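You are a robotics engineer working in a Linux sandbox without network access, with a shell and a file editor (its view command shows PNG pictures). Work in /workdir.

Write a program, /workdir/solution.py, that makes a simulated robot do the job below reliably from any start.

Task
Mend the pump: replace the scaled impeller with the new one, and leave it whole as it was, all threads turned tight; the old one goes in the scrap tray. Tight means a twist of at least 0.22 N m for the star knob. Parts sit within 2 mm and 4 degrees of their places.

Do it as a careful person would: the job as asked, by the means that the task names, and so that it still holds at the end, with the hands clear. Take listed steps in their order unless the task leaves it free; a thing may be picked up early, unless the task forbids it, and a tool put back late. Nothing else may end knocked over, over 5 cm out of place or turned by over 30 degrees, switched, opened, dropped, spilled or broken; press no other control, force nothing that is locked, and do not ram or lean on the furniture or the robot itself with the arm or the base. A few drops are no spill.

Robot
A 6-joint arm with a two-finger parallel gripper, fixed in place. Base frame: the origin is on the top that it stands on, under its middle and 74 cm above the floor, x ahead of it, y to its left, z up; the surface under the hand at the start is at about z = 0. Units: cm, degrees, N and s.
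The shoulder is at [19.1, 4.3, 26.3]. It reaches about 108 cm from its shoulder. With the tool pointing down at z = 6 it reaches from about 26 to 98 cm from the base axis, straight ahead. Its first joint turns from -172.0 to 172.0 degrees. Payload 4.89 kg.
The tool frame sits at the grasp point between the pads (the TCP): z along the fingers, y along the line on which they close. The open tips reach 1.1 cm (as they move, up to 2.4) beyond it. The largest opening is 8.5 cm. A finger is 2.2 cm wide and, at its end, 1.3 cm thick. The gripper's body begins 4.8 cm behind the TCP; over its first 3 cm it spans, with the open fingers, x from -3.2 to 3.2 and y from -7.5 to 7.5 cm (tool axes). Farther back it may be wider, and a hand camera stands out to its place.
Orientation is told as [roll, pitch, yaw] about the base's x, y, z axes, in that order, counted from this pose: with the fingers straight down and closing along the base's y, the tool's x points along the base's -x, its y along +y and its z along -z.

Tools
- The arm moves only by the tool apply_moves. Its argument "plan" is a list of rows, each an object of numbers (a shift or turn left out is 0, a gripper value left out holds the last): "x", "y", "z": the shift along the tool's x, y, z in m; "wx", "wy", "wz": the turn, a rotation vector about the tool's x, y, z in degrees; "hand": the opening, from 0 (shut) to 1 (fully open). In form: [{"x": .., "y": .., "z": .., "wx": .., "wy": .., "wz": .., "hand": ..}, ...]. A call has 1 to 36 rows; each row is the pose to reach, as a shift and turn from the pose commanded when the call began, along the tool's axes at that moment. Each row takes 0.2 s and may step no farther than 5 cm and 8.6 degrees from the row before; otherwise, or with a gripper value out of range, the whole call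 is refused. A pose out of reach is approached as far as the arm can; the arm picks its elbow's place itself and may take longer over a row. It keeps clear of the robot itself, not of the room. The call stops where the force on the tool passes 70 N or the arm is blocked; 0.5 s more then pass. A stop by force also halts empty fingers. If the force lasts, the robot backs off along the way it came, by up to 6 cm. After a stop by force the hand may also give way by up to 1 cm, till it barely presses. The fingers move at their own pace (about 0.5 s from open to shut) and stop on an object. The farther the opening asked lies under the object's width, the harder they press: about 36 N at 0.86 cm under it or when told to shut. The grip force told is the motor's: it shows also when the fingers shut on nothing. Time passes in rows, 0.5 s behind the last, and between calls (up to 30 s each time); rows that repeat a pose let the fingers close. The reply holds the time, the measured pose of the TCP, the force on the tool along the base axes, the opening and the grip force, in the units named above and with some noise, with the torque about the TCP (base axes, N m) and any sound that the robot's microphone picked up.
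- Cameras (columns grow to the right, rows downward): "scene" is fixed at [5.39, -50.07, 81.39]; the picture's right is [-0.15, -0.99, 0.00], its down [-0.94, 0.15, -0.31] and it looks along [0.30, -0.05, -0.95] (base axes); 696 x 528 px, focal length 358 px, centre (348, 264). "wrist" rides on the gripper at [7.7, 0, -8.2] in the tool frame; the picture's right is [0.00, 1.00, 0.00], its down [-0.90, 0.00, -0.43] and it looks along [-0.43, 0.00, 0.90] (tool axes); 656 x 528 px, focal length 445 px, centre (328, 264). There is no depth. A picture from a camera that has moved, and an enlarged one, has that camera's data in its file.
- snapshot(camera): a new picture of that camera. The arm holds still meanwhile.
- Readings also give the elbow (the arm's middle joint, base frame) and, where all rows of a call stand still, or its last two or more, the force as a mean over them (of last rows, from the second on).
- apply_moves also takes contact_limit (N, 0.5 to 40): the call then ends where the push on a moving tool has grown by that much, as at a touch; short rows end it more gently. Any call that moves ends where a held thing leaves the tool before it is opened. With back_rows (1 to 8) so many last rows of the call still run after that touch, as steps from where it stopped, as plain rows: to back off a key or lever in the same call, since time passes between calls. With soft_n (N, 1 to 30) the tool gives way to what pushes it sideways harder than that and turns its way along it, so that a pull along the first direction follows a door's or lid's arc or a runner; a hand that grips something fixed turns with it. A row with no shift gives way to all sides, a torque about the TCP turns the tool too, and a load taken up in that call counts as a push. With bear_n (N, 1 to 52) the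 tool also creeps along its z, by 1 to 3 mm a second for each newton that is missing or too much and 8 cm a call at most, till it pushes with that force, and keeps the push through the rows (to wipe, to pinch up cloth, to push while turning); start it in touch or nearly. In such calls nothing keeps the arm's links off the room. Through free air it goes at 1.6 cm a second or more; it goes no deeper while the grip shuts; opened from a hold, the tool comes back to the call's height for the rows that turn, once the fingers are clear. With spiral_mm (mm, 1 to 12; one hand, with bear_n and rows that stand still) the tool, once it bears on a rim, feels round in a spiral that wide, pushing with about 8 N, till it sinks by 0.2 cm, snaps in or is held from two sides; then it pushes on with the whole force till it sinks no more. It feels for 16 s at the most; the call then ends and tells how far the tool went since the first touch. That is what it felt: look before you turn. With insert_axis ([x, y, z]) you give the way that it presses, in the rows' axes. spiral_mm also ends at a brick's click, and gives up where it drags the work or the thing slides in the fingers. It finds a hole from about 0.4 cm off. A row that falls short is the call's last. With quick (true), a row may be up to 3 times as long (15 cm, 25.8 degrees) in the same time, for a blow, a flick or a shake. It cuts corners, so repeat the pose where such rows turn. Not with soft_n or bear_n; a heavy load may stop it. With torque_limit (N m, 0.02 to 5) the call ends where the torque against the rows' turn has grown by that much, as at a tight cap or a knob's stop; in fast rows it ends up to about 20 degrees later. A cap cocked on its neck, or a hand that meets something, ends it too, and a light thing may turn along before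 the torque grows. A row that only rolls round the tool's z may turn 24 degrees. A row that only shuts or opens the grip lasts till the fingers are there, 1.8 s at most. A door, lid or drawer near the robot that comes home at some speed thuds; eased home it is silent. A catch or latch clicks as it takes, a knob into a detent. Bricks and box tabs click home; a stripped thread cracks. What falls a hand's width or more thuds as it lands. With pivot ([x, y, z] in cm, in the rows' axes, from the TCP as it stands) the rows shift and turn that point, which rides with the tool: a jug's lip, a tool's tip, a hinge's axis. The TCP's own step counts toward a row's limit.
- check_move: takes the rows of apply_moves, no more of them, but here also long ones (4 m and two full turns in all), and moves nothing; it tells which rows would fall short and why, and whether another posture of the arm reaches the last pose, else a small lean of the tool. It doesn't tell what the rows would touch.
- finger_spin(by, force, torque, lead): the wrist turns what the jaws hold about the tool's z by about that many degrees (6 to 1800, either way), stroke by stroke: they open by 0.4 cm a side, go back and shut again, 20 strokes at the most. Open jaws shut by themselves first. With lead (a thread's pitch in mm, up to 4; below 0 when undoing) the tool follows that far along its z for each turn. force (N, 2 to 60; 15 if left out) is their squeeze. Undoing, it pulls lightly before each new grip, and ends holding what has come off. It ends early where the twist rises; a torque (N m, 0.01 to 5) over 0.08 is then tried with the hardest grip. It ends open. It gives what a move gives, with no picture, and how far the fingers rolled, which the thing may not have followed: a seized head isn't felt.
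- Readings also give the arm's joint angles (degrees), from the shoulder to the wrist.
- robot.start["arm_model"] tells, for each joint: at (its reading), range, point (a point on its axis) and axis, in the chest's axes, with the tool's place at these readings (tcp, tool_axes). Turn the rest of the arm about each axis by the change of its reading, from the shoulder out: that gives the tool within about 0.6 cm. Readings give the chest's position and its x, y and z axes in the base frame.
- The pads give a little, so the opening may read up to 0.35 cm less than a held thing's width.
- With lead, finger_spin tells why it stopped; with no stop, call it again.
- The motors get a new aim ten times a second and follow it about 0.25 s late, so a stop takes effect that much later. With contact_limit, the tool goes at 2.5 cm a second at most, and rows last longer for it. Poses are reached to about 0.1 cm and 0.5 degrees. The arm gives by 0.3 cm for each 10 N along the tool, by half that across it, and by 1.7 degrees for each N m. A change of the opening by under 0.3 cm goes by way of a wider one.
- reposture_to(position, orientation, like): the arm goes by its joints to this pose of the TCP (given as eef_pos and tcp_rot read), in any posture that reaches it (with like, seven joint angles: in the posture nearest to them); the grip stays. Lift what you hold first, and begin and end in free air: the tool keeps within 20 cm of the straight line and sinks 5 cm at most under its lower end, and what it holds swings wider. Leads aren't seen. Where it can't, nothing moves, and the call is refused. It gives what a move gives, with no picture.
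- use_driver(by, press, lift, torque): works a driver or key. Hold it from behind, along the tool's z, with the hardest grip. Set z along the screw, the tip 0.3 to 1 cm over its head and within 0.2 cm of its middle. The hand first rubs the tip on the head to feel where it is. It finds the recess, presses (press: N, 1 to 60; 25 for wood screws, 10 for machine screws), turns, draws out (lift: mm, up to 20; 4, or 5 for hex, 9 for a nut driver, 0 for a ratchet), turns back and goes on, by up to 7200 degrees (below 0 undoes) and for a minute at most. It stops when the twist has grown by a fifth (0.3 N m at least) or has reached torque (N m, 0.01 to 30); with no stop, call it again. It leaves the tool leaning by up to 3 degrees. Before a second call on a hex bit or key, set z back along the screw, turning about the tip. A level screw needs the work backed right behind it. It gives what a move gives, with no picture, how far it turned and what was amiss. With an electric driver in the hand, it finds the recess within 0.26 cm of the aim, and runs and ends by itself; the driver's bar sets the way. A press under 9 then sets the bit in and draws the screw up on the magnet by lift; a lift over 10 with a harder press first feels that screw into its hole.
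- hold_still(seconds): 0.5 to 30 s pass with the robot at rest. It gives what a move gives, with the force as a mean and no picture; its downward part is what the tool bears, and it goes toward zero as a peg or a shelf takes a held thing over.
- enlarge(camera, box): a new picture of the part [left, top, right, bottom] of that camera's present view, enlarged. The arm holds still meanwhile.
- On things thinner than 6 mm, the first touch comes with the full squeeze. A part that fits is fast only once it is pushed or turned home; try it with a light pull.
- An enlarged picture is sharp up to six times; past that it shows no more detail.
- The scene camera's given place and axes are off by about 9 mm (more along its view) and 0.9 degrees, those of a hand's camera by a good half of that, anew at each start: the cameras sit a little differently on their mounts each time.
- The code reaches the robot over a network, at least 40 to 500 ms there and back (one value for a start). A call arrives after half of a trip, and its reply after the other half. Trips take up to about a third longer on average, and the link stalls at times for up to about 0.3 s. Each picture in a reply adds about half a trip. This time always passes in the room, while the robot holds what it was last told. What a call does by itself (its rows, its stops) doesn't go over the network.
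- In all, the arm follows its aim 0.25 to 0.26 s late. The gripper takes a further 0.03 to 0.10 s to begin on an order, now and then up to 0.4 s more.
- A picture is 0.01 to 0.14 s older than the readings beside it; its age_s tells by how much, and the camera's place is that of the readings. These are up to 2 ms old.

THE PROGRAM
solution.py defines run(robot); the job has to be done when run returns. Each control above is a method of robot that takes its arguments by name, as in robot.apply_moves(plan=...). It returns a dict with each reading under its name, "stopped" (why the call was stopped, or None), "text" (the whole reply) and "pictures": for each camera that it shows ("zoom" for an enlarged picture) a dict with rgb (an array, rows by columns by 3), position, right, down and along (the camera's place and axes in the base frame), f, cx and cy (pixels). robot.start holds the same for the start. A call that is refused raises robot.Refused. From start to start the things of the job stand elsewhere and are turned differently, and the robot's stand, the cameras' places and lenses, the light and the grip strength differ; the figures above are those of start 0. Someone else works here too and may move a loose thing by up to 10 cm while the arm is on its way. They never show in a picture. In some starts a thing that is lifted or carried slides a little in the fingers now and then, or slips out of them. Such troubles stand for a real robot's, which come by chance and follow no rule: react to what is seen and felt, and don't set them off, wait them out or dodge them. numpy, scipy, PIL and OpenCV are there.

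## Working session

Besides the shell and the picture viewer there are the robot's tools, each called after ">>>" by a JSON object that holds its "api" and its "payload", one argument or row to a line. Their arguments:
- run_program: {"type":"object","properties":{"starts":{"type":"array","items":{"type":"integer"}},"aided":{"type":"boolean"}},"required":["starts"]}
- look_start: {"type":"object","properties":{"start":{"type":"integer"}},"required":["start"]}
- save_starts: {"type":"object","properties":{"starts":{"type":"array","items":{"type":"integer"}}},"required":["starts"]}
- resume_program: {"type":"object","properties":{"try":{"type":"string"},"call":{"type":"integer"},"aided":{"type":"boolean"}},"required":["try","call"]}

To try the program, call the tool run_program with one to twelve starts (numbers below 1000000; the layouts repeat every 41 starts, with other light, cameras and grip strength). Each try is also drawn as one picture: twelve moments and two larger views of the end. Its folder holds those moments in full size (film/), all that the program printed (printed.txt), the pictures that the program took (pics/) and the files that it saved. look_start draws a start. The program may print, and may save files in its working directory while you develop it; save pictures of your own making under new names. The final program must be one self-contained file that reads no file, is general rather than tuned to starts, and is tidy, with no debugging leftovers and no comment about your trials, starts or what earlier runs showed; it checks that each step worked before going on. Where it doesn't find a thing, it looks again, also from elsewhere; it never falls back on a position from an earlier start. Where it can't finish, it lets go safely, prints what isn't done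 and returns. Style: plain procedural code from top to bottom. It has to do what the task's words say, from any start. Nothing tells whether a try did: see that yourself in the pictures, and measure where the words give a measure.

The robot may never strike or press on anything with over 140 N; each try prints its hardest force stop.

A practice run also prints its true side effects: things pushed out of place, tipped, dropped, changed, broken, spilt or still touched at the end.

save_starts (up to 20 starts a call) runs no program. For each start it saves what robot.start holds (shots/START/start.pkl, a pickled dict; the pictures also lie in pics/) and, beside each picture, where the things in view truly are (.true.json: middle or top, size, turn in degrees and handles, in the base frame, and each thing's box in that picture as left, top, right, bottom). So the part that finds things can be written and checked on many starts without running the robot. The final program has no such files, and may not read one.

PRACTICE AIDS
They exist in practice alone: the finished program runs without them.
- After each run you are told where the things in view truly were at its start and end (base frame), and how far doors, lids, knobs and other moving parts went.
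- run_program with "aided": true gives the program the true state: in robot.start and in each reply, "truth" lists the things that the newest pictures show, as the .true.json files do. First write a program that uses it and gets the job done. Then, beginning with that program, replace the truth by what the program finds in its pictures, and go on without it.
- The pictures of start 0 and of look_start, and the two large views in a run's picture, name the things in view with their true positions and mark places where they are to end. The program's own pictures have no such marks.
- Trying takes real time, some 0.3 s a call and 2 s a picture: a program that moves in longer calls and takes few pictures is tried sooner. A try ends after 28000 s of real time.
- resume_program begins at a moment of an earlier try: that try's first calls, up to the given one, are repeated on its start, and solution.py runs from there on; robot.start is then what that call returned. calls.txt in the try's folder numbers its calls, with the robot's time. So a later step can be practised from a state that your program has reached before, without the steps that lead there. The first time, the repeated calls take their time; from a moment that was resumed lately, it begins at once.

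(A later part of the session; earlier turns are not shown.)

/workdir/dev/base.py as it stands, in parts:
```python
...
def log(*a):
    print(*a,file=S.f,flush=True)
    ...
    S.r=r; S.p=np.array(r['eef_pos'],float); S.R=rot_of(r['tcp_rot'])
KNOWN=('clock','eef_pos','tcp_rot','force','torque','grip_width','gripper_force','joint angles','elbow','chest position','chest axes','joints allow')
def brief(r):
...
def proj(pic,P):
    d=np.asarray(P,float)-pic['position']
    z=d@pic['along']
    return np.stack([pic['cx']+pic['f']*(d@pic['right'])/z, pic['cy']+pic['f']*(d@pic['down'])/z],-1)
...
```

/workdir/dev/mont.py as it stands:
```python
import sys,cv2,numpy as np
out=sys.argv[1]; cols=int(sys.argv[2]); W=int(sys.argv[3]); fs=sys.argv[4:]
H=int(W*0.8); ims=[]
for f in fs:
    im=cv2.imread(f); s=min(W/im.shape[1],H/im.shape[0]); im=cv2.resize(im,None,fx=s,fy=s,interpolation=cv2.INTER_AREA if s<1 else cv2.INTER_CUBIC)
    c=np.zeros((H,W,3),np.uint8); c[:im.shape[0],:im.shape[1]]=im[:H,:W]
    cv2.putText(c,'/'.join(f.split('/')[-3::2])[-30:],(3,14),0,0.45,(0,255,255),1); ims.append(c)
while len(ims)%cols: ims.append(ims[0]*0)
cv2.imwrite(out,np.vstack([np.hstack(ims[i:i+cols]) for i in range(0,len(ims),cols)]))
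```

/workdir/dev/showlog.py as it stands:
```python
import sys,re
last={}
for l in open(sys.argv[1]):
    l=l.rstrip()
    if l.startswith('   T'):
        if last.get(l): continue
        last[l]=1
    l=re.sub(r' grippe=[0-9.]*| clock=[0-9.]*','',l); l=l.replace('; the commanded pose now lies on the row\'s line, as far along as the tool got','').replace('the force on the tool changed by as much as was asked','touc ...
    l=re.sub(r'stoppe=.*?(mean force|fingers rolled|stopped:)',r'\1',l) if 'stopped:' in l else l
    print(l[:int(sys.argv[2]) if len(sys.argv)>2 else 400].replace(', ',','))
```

>>> {"api": "run_program", "payload": {
  "starts": [7,27,33,29,13,31,38,18],
  "aided": true
}}

```text
start 7: the program ran to its end; ended at 24 s after 19 calls; force stops 0; side effects: none; picture: runs/009_start7/film.png
truly, at the start (base frame, cm): new impeller middle [26.5, -77.9, 3.5], turned 17.0 degrees; pump cover middle [30.3, -65.0, 13.1], turned 90.0 degrees; star knob middle [30.3, -71.6, 13.4], turned 90.0 degrees; star knob middle [30.3, -58.4, 13.4], turned 90.0 degrees; scaled impeller middle [30.3, -65.0, 9.4], turned 90.0 degrees; pump scrap top [25.4, -44.3, 0.4], turned 95.0 degrees
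truly, at the end (base frame, cm): new impeller middle [26.5, -77.9, 3.5], turned 17.0 degrees; pump cover middle [30.3, -65.0, 13.1], turned 90.0 degrees; star knob middle [30.3, -71.6, 13.4], turned 90.0 degrees; star knob middle [30.3, -58.4, 13.4], turned 90.0 degrees; scaled impeller middle [30.3, -65.0, 9.4], turned 90.0 degrees; scrap tray middle [25.4, -44.3, 1.8], turned 95.0 degrees; leaflet middle [2.1, -73.3, 13.3], turned 100.0 degrees

start 27: the program ran to its end; ended at 19 s after 19 calls; force stops 0; side effects: none; picture: runs/009_start27/film.png
truly, at the start (base frame, cm): new impeller middle [23.3, -83.0, 3.5], turned 93.0 degrees; pump cover middle [30.5, -65.0, 13.1], turned 90.0 degrees; star knob middle [30.5, -71.6, 13.4], turned 90.0 degrees; star knob middle [30.5, -58.4, 13.4], turned 90.0 degrees; scaled impeller middle [30.5, -65.0, 9.4], turned 90.0 degrees; pump scrap top [26.2, -45.7, 0.4], turned 127.0 degrees; leaflet middle [-6.7, -77.4, 13.3], turned 93.0 degrees
truly, at the end (base frame, cm): new impeller middle [23.3, -83.0, 3.5], turned 93.0 degrees; pump cover middle [30.5, -65.0, 13.1], turned 90.0 degrees; star knob middle [30.5, -71.6, 13.4], turned 90.0 degrees; star knob middle [30.5, -58.4, 13.4], turned 90.0 degrees; scaled impeller middle [30.5, -65.0, 9.4], turned 90.0 degrees; scrap tray middle [26.2, -45.7, 1.8], turned 127.0 degrees; leaflet middle [-6.7, -77.4, 13.3], turned 93.0 degrees

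start 33: the program ran to its end; ended at 28 s after 17 calls; force stops 0; side effects: none; picture: runs/009_start33/film.png
truly, at the start (base frame, cm): new impeller middle [80.6, -43.8, 3.5], turned 7.0 degrees; pump cover middle [60.5, -24.4, 13.1], turned 135.0 degrees; star knob middle [65.1, -29.0, 13.3], turned 135.0 degrees; star knob middle [55.8, -19.7, 13.3], turned 135.0 degrees; pump scrap top [42.2, -12.7, 0.4], turned -42.0 degrees; leaflet middle [44.4, -58.2, 13.3], turned 122.0 degrees
truly, at the end (base frame, cm): new impeller middle [80.6, -43.8, 3.5], turned 7.0 degrees; pump cover middle [60.5, -24.4, 13.1], turned 135.0 degrees; star knob middle [65.1, -29.0, 13.3], turned 135.0 degrees; star knob middle [55.8, -19.7, 13.3], turned 135.0 degrees; scaled impeller middle [60.5, -24.4, 9.4], turned 135.0 degrees; pump scrap top [42.2, -12.7, 0.4], turned -42.0 degrees; scrap tray middle [42.2, -12.7, 1.8], turned -42.0 degrees; leaflet middle [44.4, -58.2, 13.3], turned 122.0 degrees

start 29: the program ran to its end; ended at 29 s after 17 calls; force stops 0; side effects: none; picture: runs/009_start29/film.png
truly, at the start (base frame, cm): new impeller middle [53.4, -53.6, 3.5], turned -103.0 degrees; pump cover middle [39.2, -45.6, 13.1], turned 135.0 degrees; star knob middle [43.9, -50.3, 13.3], turned 135.0 degrees; star knob middle [34.6, -40.9, 13.3], turned 135.0 degrees; scaled impeller middle [39.2, -45.6, 9.4], turned 135.0 degrees; pump scrap top [15.1, -35.6, 0.4], turned 113.0 degrees; scrap tray middle [15.1, -35.6, 1.8], turned 113.0 degrees
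truly, at the end (base frame, cm): new impeller middle [53.4, -53.6, 3.5], turned -103.0 degrees; pump cover middle [39.2, -45.6, 13.1], turned 135.0 degrees; star knob middle [43.9, -50.3, 13.3], turned 135.0 degrees; star knob middle [34.6, -40.9, 13.3], turned 135.0 degrees; scaled impeller middle [39.2, -45.6, 9.4], turned 135.0 degrees; pump scrap top [15.1, -35.6, 0.4], turned 113.0 degrees; scrap tray middle [15.1, -35.6, 1.8], turned 113.0 degrees; leaflet middle [25.4, -76.9, 13.3], turned 150.0 degrees

start 13: the program ran to its end; ended at 28 s after 17 calls; force stops 0; side effects: none; picture: runs/009_start13/film.png
truly, at the start (base frame, cm): new impeller middle [83.5, 14.4, 3.5], turned 103.0 degrees; pump cover middle [55.0, 25.5, 13.1], turned -180.0 degrees; star knob middle [61.6, 25.5, 13.3], turned -180.0 degrees; star knob middle [48.4, 25.5, 13.3], turned -180.0 degrees; scaled impeller middle [55.0, 25.5, 9.4], turned 180.0 degrees; pump scrap top [38.6, 17.1, 0.4], turned 170.0 degrees; leaflet middle [45.3, -4.1, 13.3], turned 175.0 degrees
truly, at the end (base frame, cm): new impeller middle [83.5, 14.4, 3.5], turned 103.0 degrees; pump cover middle [55.0, 25.5, 13.1], turned -180.0 degrees; star knob middle [61.6, 25.5, 13.3], turned -180.0 degrees; star knob middle [48.4, 25.5, 13.3], turned -180.0 degrees; scaled impeller middle [55.0, 25.5, 9.4], turned 180.0 degrees; pump scrap top [38.6, 17.1, 0.4], turned 170.0 degrees; scrap tray middle [38.6, 17.1, 1.8], turned 170.0 degrees; leaflet middle [45.3, -4.1, 13.3], turned 175.0 degrees

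start 31: the program ran to its end; ended at 24 s after 17 calls; force stops 0; side effects: none; picture: runs/009_start31/film.png
truly, at the start (base frame, cm): new impeller middle [76.3, 13.1, 3.5], turned -48.0 degrees; pump cover middle [55.0, 30.5, 13.1], turned 180.0 degrees; star knob middle [61.6, 30.5, 13.3], turned 180.0 degrees; star knob middle [48.4, 30.5, 13.3], turned 180.0 degrees; pump scrap top [37.1, 34.4, 0.4], turned -168.0 degrees; scrap tray middle [37.1, 34.4, 1.8], turned -168.0 degrees; leaflet middle [43.3, 3.0, 13.3], turned 177.0 degrees
truly, at the end (base frame, cm): new impeller middle [76.3, 13.1, 3.5], turned -48.0 degrees; pump cover middle [55.0, 30.5, 13.1], turned 180.0 degrees; star knob middle [61.6, 30.5, 13.3], turned 180.0 degrees; star knob middle [48.4, 30.5, 13.3], turned 180.0 degrees; scaled impeller middle [55.0, 30.5, 9.4], turned 180.0 degrees; pump scrap top [37.1, 34.4, 0.4], turned -168.0 degrees; scrap tray middle [37.1, 34.4, 1.8], turned -168.0 degrees; leaflet middle [43.3, 3.0, 13.3], turned 177.0 degrees

start 38: the program ran to its end; ended at 23 s after 17 calls; force stops 0; side effects: none; picture: runs/009_start38/film.png
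truly, at the start (base frame, cm): new impeller middle [10.7, -81.8, 3.5], turned 48.0 degrees; pump cover middle [30.5, -65.0, 13.1], turned 90.0 degrees; star knob middle [30.5, -71.6, 13.4], turned 90.0 degrees; star knob middle [30.5, -58.4, 13.4], turned 90.0 degrees; scaled impeller middle [30.5, -65.0, 9.4], turned 90.0 degrees; pump scrap top [29.1, -43.6, 0.4], turned 177.0 degrees; scrap tray middle [29.1, -43.6, 1.8], turned 177.0 degrees
truly, at the end (base frame, cm): new impeller middle [10.7, -81.8, 3.5], turned 48.0 degrees; pump cover middle [30.5, -65.0, 13.1], turned 90.0 degrees; star knob middle [30.5, -71.6, 13.4], turned 90.0 degrees; star knob middle [30.5, -58.4, 13.4], turned 90.0 degrees; scaled impeller middle [30.5, -65.0, 9.4], turned 90.0 degrees; leaflet middle [5.9, -51.5, 13.3], turned 82.0 degrees

start 18: the program ran to its end; ended at 28 s after 17 calls; force stops 0; side effects: none; picture: runs/009_start18/film.png
truly, at the start (base frame, cm): new impeller middle [30.2, -54.9, 3.5], turned -115.0 degrees; pump cover middle [30.5, -40.0, 13.1], turned 90.0 degrees; star knob middle [30.5, -46.6, 13.4], turned 90.0 degrees; star knob middle [30.5, -33.4, 13.4], turned 90.0 degrees; scaled impeller middle [30.5, -40.0, 9.4], turned 90.0 degrees; pump scrap top [27.8, -20.6, 0.4], turned 64.0 degrees; scrap tray middle [27.8, -20.6, 1.8], turned 64.0 degrees
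truly, at the end (base frame, cm): new impeller middle [30.2, -54.9, 3.5], turned -115.0 degrees; pump cover middle [30.5, -40.0, 13.1], turned 90.0 degrees; star knob middle [30.5, -46.6, 13.4], turned 90.0 degrees; star knob middle [30.5, -33.4, 13.4], turned 90.0 degrees; scaled impeller middle [30.5, -40.0, 9.4], turned 90.0 degrees; scrap tray middle [27.8, -20.6, 1.8], turned 64.0 degrees; leaflet middle [1.8, -43.4, 13.3], turned 78.0 degrees
```

```bash
cd /workdir; ls -ld --time-style=full-iso runs/* | tail -8 | cut -c30-; python3 dev/showlog.py runs/*_start7/log.txt 200| head -8;  python3 dev/showlog.py runs/*_start27/log.txt 200 | head -8
```

```text
 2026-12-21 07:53:55.506825913 +0000 runs/009_start13
 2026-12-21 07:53:36.410825254 +0000 runs/009_start18
 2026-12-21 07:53:50.926825755 +0000 runs/009_start27
 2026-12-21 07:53:38.754825335 +0000 runs/009_start29
 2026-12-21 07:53:50.866825753 +0000 runs/009_start31
 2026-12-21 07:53:37.082825278 +0000 runs/009_start33
 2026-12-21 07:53:50.386825736 +0000 runs/009_start38
 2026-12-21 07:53:35.794825233 +0000 runs/009_start7
flipped [86.0,-85.5,0.0,76.6,-9.0,90.0,86.0]
apply_  eef_po=[-10.23,-37.51,44.1] tcp_ro=[0.0,0.0,-0.1] force=[0.2,-0.4,-0.5] torque=[0.02,-0.02,-0.02] grip_w=8.52 mean force: [-0.05,0.09,0.13]
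refused it found no way there; nothing moved
apply_  eef_po=[-10.23,-37.5,44.11] tcp_ro=[0.0,0.0,-0.1] force=[0.2,0.4,0.9] torque=[0.01,-0.01,0.03] grip_w=8.52 mean force: [0.05,0.0,-0.38]
apply_  eef_po=[19.53,-58.14,42.59] tcp_ro=[0.3,0.1,-59.3] force=[0.0,-0.5,0.1] torque=[0.01,-0.01,-0.01] grip_w=8.52 out of reach,approached as far as the arm can: row 9 (row 9: joint 6 at i
[116.0,-72.6,0.0,27.7,-44.8,90.2,175.3] -80.89954596445801
apply_  eef_po=[19.41,-58.18,42.6] tcp_ro=[0.3,0.1,-59.3] force=[-0.5,0.3,-0.2] torque=[0.0,0.03,-0.03] grip_w=8.52 out of reach,approached as far as the arm can: row 1 (row 1: joint 6 at its
apply_  eef_po=[22.59,-60.23,42.44] tcp_ro=[0.1,-0.1,-38.8] force=[0.4,0.1,1.7] torque=[-0.01,-0.1,0.02] grip_w=8.52 out of reach,approached as far as the arm can: row 3 (row 3: joint 3 at it
flipped [86.4,-93.2,0.0,56.4,-36.8,90.0,86.4]
apply_  eef_po=[-10.73,-54.7,41.77] tcp_ro=[0.1,0.0,-0.1] force=[0.9,0.6,-0.8] torque=[0.01,0.02,0.0] grip_w=8.47
refused it found no way there; nothing moved
apply_  eef_po=[-10.74,-54.69,41.75] tcp_ro=[0.0,0.0,-0.1] force=[-0.8,0.7,1.1] torque=[0.01,0.01,0.0] grip_w=8.47 mean force: [-0.45,0.19,-0.2]
apply_  eef_po=[16.71,-61.8,42.0] tcp_ro=[0.0,0.0,-54.1] force=[-1.2,-0.2,-0.5] torque=[0.04,0.01,-0.01] grip_w=8.47 out of reach,approached as far as the arm can: row 8 (row 8: joint 3 at it
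[112.2,-61.5,0.0,1.6,-60.0,90.0,166.2] -80.25506479765964
apply_  eef_po=[17.35,-61.82,41.91] tcp_ro=[-0.1,-0.2,-58.9] force=[0.5,0.3,1.1] torque=[0.0,0.0,0.01] grip_w=8.47 out of reach,approached as far as the arm can: row 1 (row 1: joint 3 at its 
apply_  eef_po=[17.66,-61.82,41.89] tcp_ro=[-0.1,-0.4,-56.8] force=[0.1,0.3,0.1] torque=[0.06,0.03,0.0] grip_w=8.47 out of reach,approached as far as the arm can: row 1 (row 1: joint 3 at its
```

View /workdir/dev/a.png

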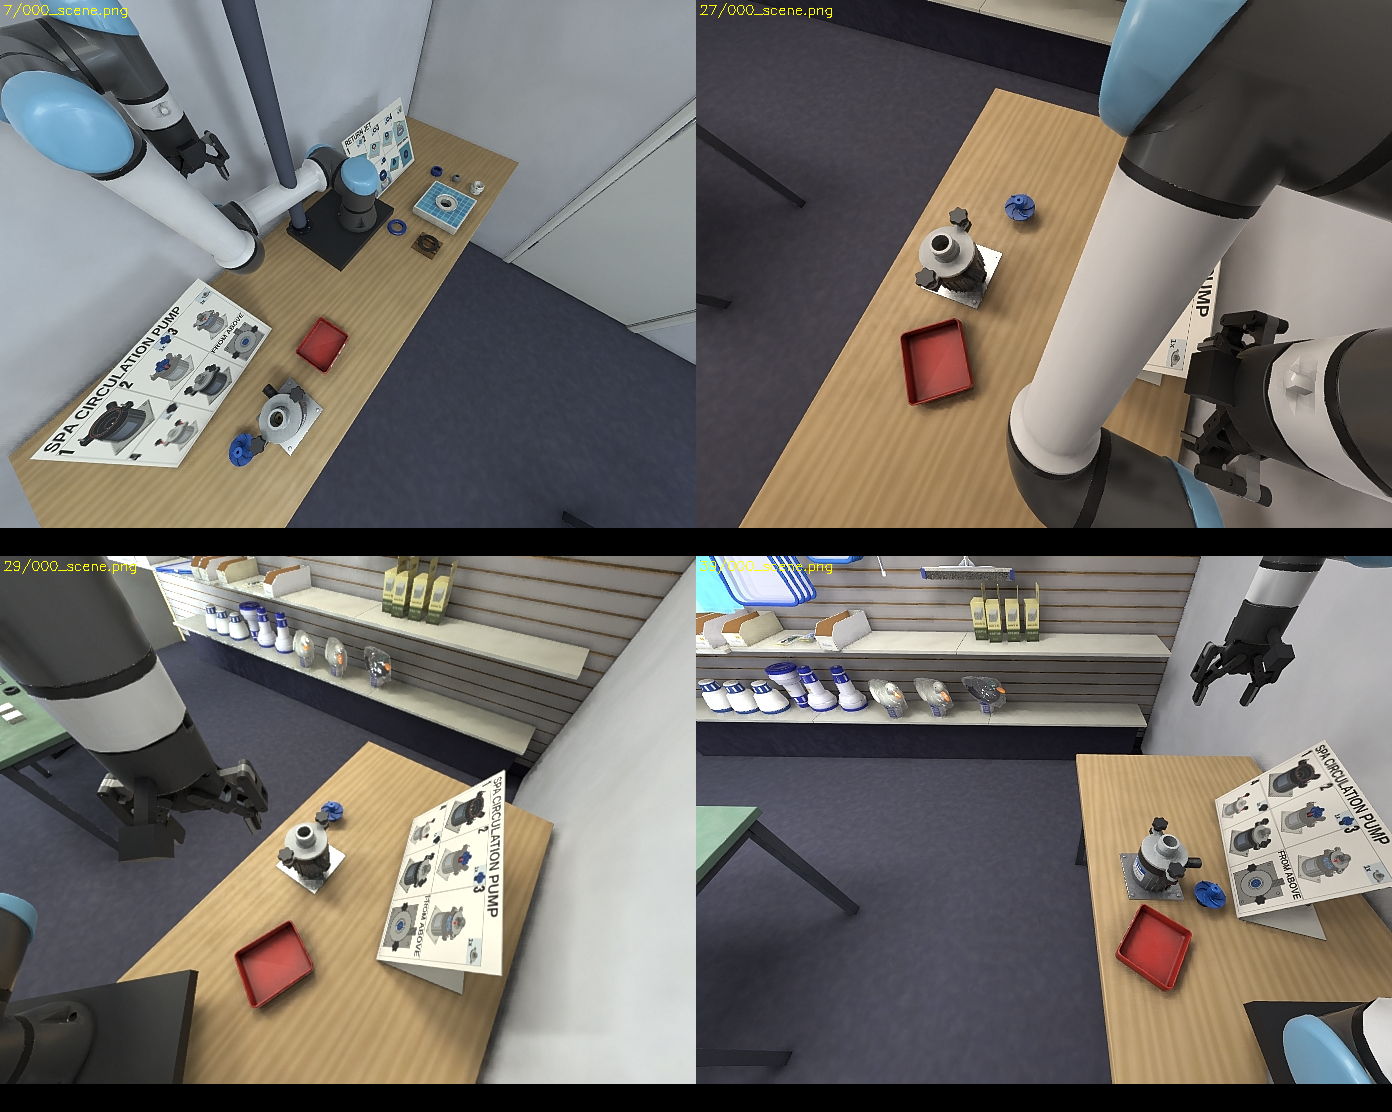

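```bash
cd /workdir; cat > dev/util.py <<'EOF'
import numpy as np, cv2, json, glob, pickle, re, os
def load(path):
    path=path.replace('.png','')
    p=json.load(open(path+'.json'))
    for k in ('position','right','down','along'): p[k]=np.array(p[k],float)
    p['rgb']=cv2.imread(path+'.png')[:,:,::-1].copy(); return p
def start_truth(s):
    return json.load(open(f'/workdir/shots/{s%41}/pics/000_scene.true.json'))['things']
def grid(ims,cols,out,W=None):
    if W: ims=[cv2.resize(i,(W,int(W*ims[0].shape[0]/ims[0].shape[1])),interpolation=cv2.INTER_AREA if W<i.shape[1] else cv2.INTER_CUBIC) for i in ims]
    ims=[i if i.ndim==3 else np.dstack([i]*3) for i in ims]
    while len(ims)%cols: ims.append(ims[0]*0)
    cv2.imwrite(out,np.vstack([np.hstack(ims[i:i+cols]) for i in range(0,len(ims),cols)])[:,:,::-1])
EOF
ls runs/009_start33/pics/*.png; python3 dev/mont.py dev/a.png 4 480 $(for s in 33 13 38; do ls runs/009_start$s/pics/*wrist.png | sed -n '2p;3p;5p;6p'; done)
python3 - <<'EOF'
import sys; sys.path.insert(0,'/workdir/dev')
from util import *
a=load('/workdir/runs/006_start12/pics/091_wrist')['rgb'][120:480,40:360]
b=load('/workdir/runs/008_start12/pics/210_wrist')['rgb'][280:460,230:390]
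c=load('/workdir/runs/007_start12/pics/158_wrist')['rgb'][420:528,210:306]
grid([cv2.resize(x,(640,720),interpolation=cv2.INTER_CUBIC) for x in (a,b,c)],3,'/workdir/dev/b.png')
EOF
```

```text
runs/009_start33/pics/000_scene.png
runs/009_start33/pics/000_wrist.png
runs/009_start33/pics/003_wrist.png
runs/009_start33/pics/004_scene.png
runs/009_start33/pics/006_wrist.png
runs/009_start33/pics/009_wrist.png
runs/009_start33/pics/011_wrist.png
runs/009_start33/pics/013_wrist.png
runs/009_start33/pics/016_wrist.png
runs/009_start33/pics/018_wrist.png
```

View /workdir/dev/a.png

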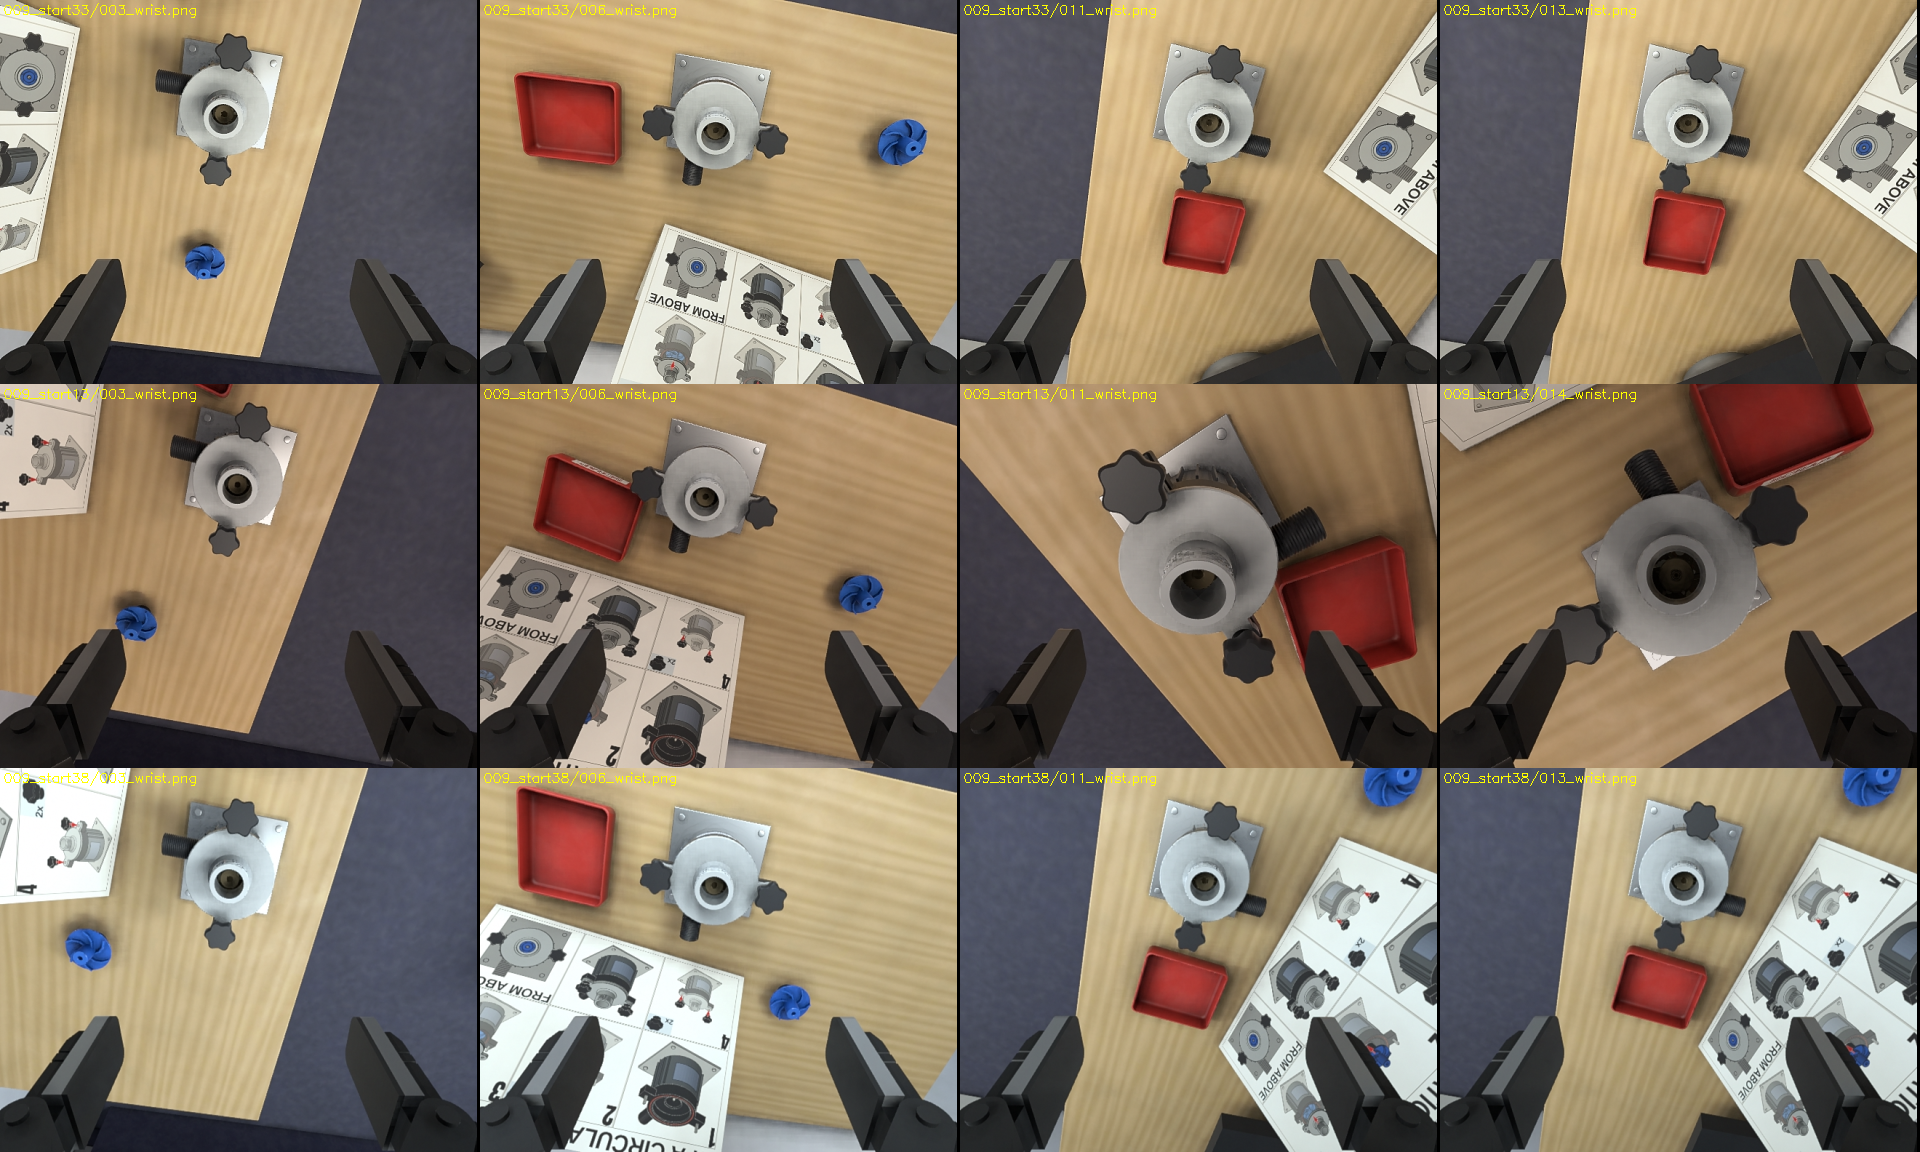

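View /workdir/dev/b.png

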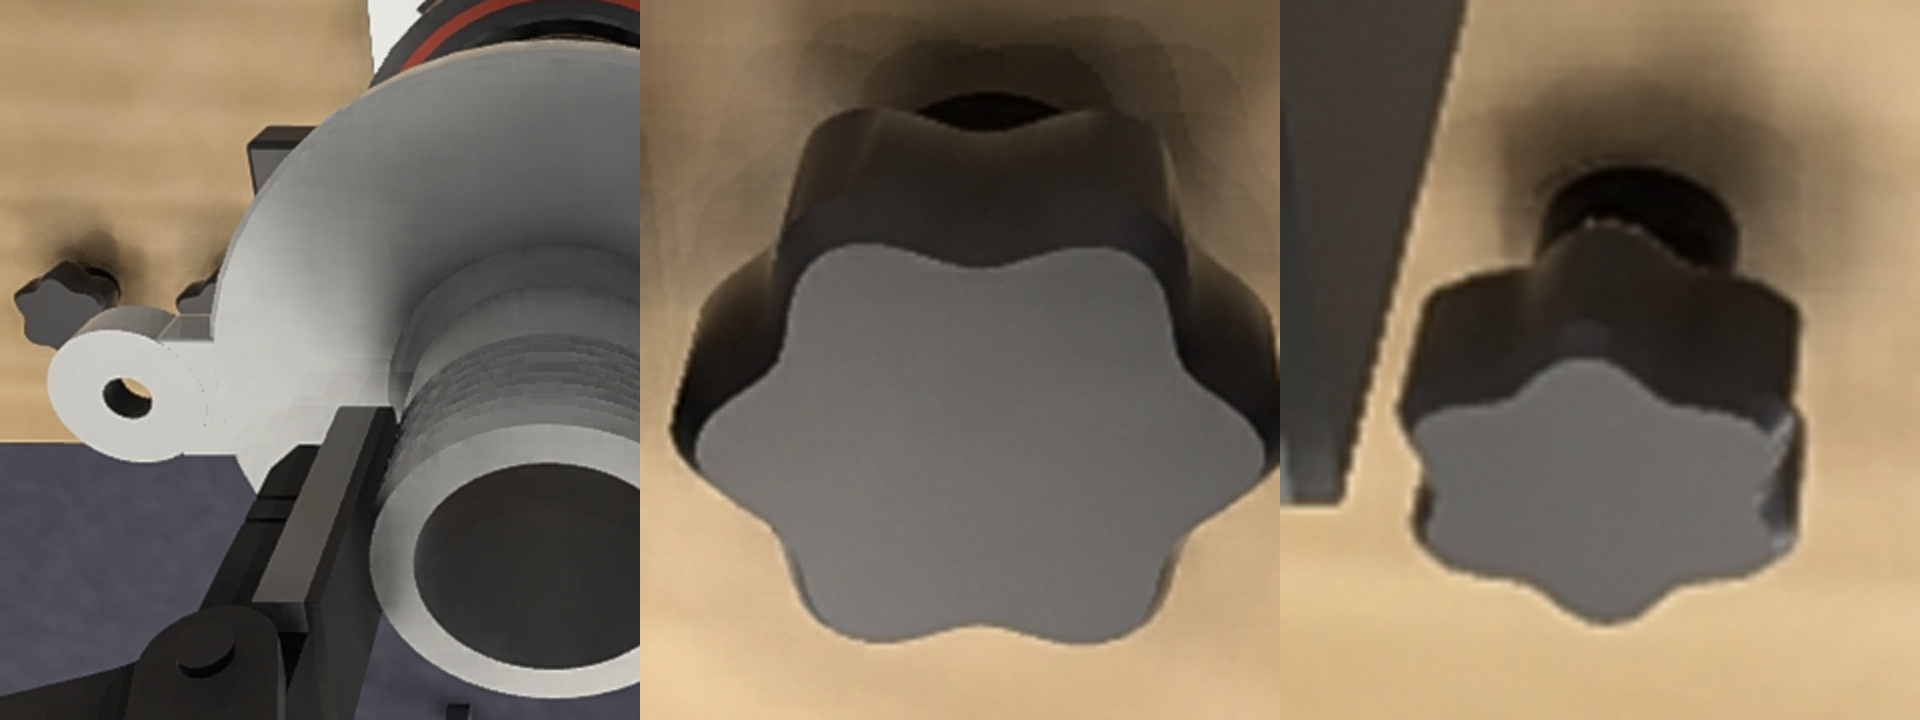

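```bash
cd /workdir; cat > dev/stats.py <<'EOF'
import sys; sys.path.insert(0,'/workdir/dev')
from util import *
from base import proj
def woodcol(rgb):
    L=np.log(cv2.GaussianBlur(rgb,(0,0),1.0).astype(np.float32)+6)
    a=L[...,0]-L[...,1]; b=L[...,1]-L[...,2]
    m=(a>0.03)&(a<0.45)&(b>0.2)&(b<0.7)&(L[...,1]>4)
    H,_,_=np.histogram2d(a[m],b[m],bins=[21,25],range=[[0.03,0.45],[0.2,0.7]])
    i,j=np.unravel_index(cv2.GaussianBlur(H,(0,0),1).argmax(),H.shape)
    m&=(abs(a-0.04-0.02*i)<0.04)&(abs(b-0.21-0.02*j)<0.06)
    return np.median(a[m]),np.median(b[m]),np.median(L[...,1][m]),m.mean(),a,b,L[...,1]
rows={k:[] for k in ('wood','cover','knob','imp','tray')}
pics=[(s,f'shots/{s}/pics/000_scene') for s in range(40)]+[(int(re.search(r'start(\d+)',f)[1]),f) for f in sorted(glob.glob('runs/009*/pics/*wrist.png')) if '000_' not in f and 'start7' not in f and 'start27' not in f]
for s,f in pics:
    p=load(f); T=start_truth(s); wa,wb,wl,fr,a,b,l=woodcol(p['rgb']); rows['wood'].append((wa,wb,wl,fr))
    def samp(P):
        u=np.round(proj(p,P)).astype(int); ok=(u[:,0]>=0)&(u[:,1]>=0)&(u[:,0]<a.shape[1])&(u[:,1]<a.shape[0])
        if ok.mean()<1: return None
        return [np.median(x[u[:,1],u[:,0]]) for x in (a-wa,b-wb,l-wl)]
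    th=np.linspace(0,6.28,24); ring=np.c_[np.cos(th),np.sin(th),0*th]
    for t in T:
        k={'pump cover':('cover',3.6,11.8),'star knob':('knob',0.5,14.7),'new impeller':('imp',1.5,4),'pump scrap':('tray',3,1)}.get(t['name'])
        if k and ('wrist' in f or k[0]!='knob'):
            c=t.get('centre',t.get('top')); v=samp(ring*k[1]+[c[0],c[1],k[2]])
            if v: rows[k[0]].append(v)
for k,v in rows.items(): print(k,len(v)); print(np.round(np.percentile(v,[0,5,50,95,100],axis=0).T,2))
EOF
python3 dev/stats.py
```

```text
wood 82
[[0.09 0.1  0.18 0.23 0.27]
 [0.26 0.27 0.33 0.38 0.41]
 [4.82 4.85 5.01 5.2  5.24]
 [0.08 0.14 0.33 0.51 0.58]]
cover 82
[[-0.19 -0.18 -0.17 -0.16 -0.16]
 [-0.32 -0.31 -0.3  -0.28 -0.26]
 [-0.16  0.03  0.12  0.22  0.31]]
knob 84
[[-0.18 -0.17 -0.16 -0.15 -0.14]
 [-0.36 -0.34 -0.32 -0.29 -0.28]
 [-1.26 -1.15 -0.86 -0.51 -0.32]]
imp 62
[[-0.88 -0.84 -0.65 -0.25 -0.12]
 [-0.99 -0.96 -0.88 -0.52 -0.26]
 [-1.3  -0.95 -0.66 -0.26 -0.18]]
tray 68
[[-0.08  0.54  0.84  0.94  0.96]
 [-0.25 -0.23 -0.21 -0.19 -0.18]
 [-1.26 -1.13 -0.9  -0.56 -0.45]]
```

```bash
cd /workdir; cat > dev/vis0.py <<'EOF'
import numpy as np, cv2
from scipy.optimize import least_squares
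from scipy.spatial.transform import Rotation
def turn(v): return Rotation.from_rotvec(v,degrees=True).as_matrix()
def rz(a): return turn([0,0,a])
def camera(p,cal=np.zeros(6)):
    A=np.array([p['right'],p['down'],p['along']],float)
    U,_,V=np.linalg.svd(A); A=U@V
    return dict(origin=p['position']+cal[:3]@A,axes=turn(cal[3:])@A,f=p['f'],c=np.array([p['cx'],p['cy']])-0.5)
def project(cam,P):
    d=(P-cam['origin'])@cam['axes'].T
    return cam['c']+cam['f']*d[...,:2]/np.maximum(d[...,2:],0.1)
def sample(im,u):
    u=np.asarray(u,np.float32); sh=u.shape[:-1]; u=u.reshape(-1,1,2) if u.ndim==2 else u.reshape(sh[0],-1,2)
    return cv2.remap(im,u[...,0],u[...,1],cv2.INTER_LINEAR,borderMode=cv2.BORDER_REPLICATE).reshape(sh+im.shape[2:])
def rim(x,z,r,wave,n):
    t=np.arange(n)*2*np.pi/n; rr=r*(1+wave*np.cos(6*t))
    return np.c_[x+rr*np.cos(t),rr*np.sin(t),np.full(n,z)]
EOF
cat > dev/geo.py <<'EOF'
# joint fit of rim circles + camera mount on hand-picked close views
import sys; sys.path.insert(0,'/workdir/dev')
from util import *; from vis0 import *
def edges(p,cam,P,Tn,L):
    u=project(cam,P); t=project(cam,P+0.01*Tn)-u; t/=np.linalg.norm(t,axis=1,keepdims=True); n=np.c_[-t[:,1],t[:,0]]
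    s=np.arange(-L-2,L+2.01,0.5)
    im=p.setdefault('fl',cv2.GaussianBlur(p['rgb'].astype(np.float32),(0,0),0.6))
    pr=sum(sample(im,u[:,None]+s[None,:,None]*n[:,None]+k*t[:,None]) for k in (-1,0,1))/3
    g=np.linalg.norm(pr[:,2:]-pr[:,:-2],axis=2); s=s[1:-1]
    pk=(g[:,1:-1]>=g[:,2:])&(g[:,1:-1]>g[:,:-2])
    i=(pk*g[:,1:-1]*np.exp(-0.5*(s[1:-1]/L*1.5)**2)).argmax(1)+1; k=np.arange(len(u))
    a,b,c=g[k,i-1],g[k,i],g[k,i+1]; off=s[i]+0.25*np.clip((a-c)/np.minimum(a-2*b+c,-1e-6),-1,1)
    H,W=im.shape[:2]; ok=(b>5)&(u[:,0]>5)&(u[:,1]>5)&(u[:,0]<W-5)&(u[:,1]<H-5)
    return u+off[:,None]*n,n,ok
c=np.array([50.0,25.5,0])
G=dict(bore_r=1.62,neck_r=2.2,disc_r=5.3,disc_z=11.6,ear_r=1.2,hole_r=0.38,oi_r=4.55,oo_r=4.8,o_z=11.2,hub_r=1.05,hubhole=0.33,idisc_z=9.4,ear_x=6.6,ktop=1.55,kw=0.1)
keys=list(G)
def rims(kind,g):
    if kind=='cover': return [(0,15.6,g['bore_r'],0),(0,15.6,g['neck_r'],0),(0,g['disc_z'],g['disc_r'],0)]+[(s*g['ear_x'],12.0,g[k],0) for s in(-1,1) for k in ('ear_r',)]
    if kind=='neck': return [(0,15.6,g['bore_r'],0),(0,15.6,g['neck_r'],0),(0,g['disc_z'],g['disc_r'],0)]
    if kind=='ring': return [(0,g['o_z'],g['oi_r'],0),(0,g['o_z'],g['oo_r'],0)]
    if kind=='imp': return rims('ring',g)+[(0,12.9,g['hub_r'],0),(0,12.9,g['hubhole'],0),(0,g['idisc_z'],3.5,0)]
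views=[('004_start12/pics/006_wrist','neck'),('004_start12/pics/010_wrist','neck'),('006_start12/pics/079_wrist','cover'),('006_start12/pics/084_wrist','cover'),('006_start12/pics/107_zoom','imp'),('006_start12/pics/110_zoom','imp'),('006_start12/pics/113_zoom','imp'),('007_start12/pics/147_zoom','ring'),('007_start12/pics/150_zoom','ring'),('007_start12/pics/156_wrist','ring'),('008_start12/pics/218_wrist','imp'),('008_start12/pics/256_wrist','imp'),('008_start12/pics/184_wrist','imp'),('008_start12/pics/225_wrist','ring')]
pics=[load('runs/'+v) for v,_ in views]
x=np.r_[np.zeros(6),0,0,[G[k] for k in keys]]
def pts(kind,x):
    g=dict(zip(keys,x[8:])); R=[rim(*r,72) for r in rims(kind,g)]
    return np.vstack(R)+c+[x[6],x[7],0],np.vstack([np.roll(r,-1,0)-np.roll(r,1,0) for r in R])
x0=x.copy()
for it,L in enumerate((16,12,9,7,5,4,3,2,2)):
    obs=[]
    for p,(_,kind) in zip(pics,views):
        P,Tn=pts(kind,x); obs.append(edges(p,camera(p,x[:6]),P,Tn/np.linalg.norm(Tn,axis=1,keepdims=True),L))
    def res(x):
        return np.concatenate([(((project(camera(p,x[:6]),pts(kind,x)[0])-m)*n).sum(1))[ok]*(445/p['f'])**.5 for p,(_,kind),(m,n,ok) in zip(pics,views,obs)]+[(x-x0)*np.r_[[0.1]*6,[10]*2,[100 if it<3 else 0.5]*len(keys)]])
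    r=least_squares(res,x,loss='cauchy',f_scale=L/5); x=r.x
    print(L,np.round(x[:8],3),np.median(abs(r.fun)))
print(dict(zip(keys,np.round(x[8:],3).tolist()))); np.save('dev/cal12.npy',x[:6])
ims=[]
for p,(_,kind) in zip(pics,views):
    im=p['rgb'].copy()
    for u in project(camera(p,x[:6]),pts(kind,x)[0]): cv2.circle(im,tuple(np.round(u).astype(int)),1,(0,255,0),-1)
    ims.append(cv2.resize(im,(656,528)))
grid([ims[i] for i in (1,3,5)],3,'dev/a.png')
EOF
python3 dev/geo.py
```

```text
16 [ 0.305 -0.096  0.384  0.437  0.385  0.424 -0.047 -0.003] 1.8994188782388444
12 [ 0.299 -0.121  0.404  0.55   0.206  0.615 -0.058 -0.005] 0.9298757076462252
9 [ 0.295 -0.121  0.384  0.567  0.137  0.677 -0.058 -0.001] 0.49785305699142407
7 [ 0.296 -0.118  0.375  0.562  0.138  0.691 -0.057  0.   ] 0.4333398211620777
5 [ 0.298 -0.116  0.372  0.56   0.148  0.689 -0.055  0.001] 0.39256620152087585
4 [ 0.3   -0.116  0.372  0.56   0.155  0.683 -0.054  0.   ] 0.3778822576889319
3 [ 0.302 -0.115  0.372  0.559  0.162  0.674 -0.052  0.001] 0.36493716522993414
2 [ 0.302 -0.114  0.374  0.552  0.165  0.664 -0.051  0.001] 0.35233107731824886
2 [ 0.302 -0.114  0.374  0.552  0.164  0.665 -0.052  0.001] 0.35396065239884117
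{'bore_r': 1.602, 'neck_r': 2.114, 'disc_r': 5.311, 'disc_z': 11.92, 'ear_r': 1.214, 'hole_r': 0.38, 'oi_r': 4.588, 'oo_r': 4.588, 'o_z': 11.278, 'hub_r': 1.098, 'hubhole': 0.334, 'idisc_z': 9.925, 'ear_x': 6.611, 'ktop': 1.55, 'kw': 0.1}
```

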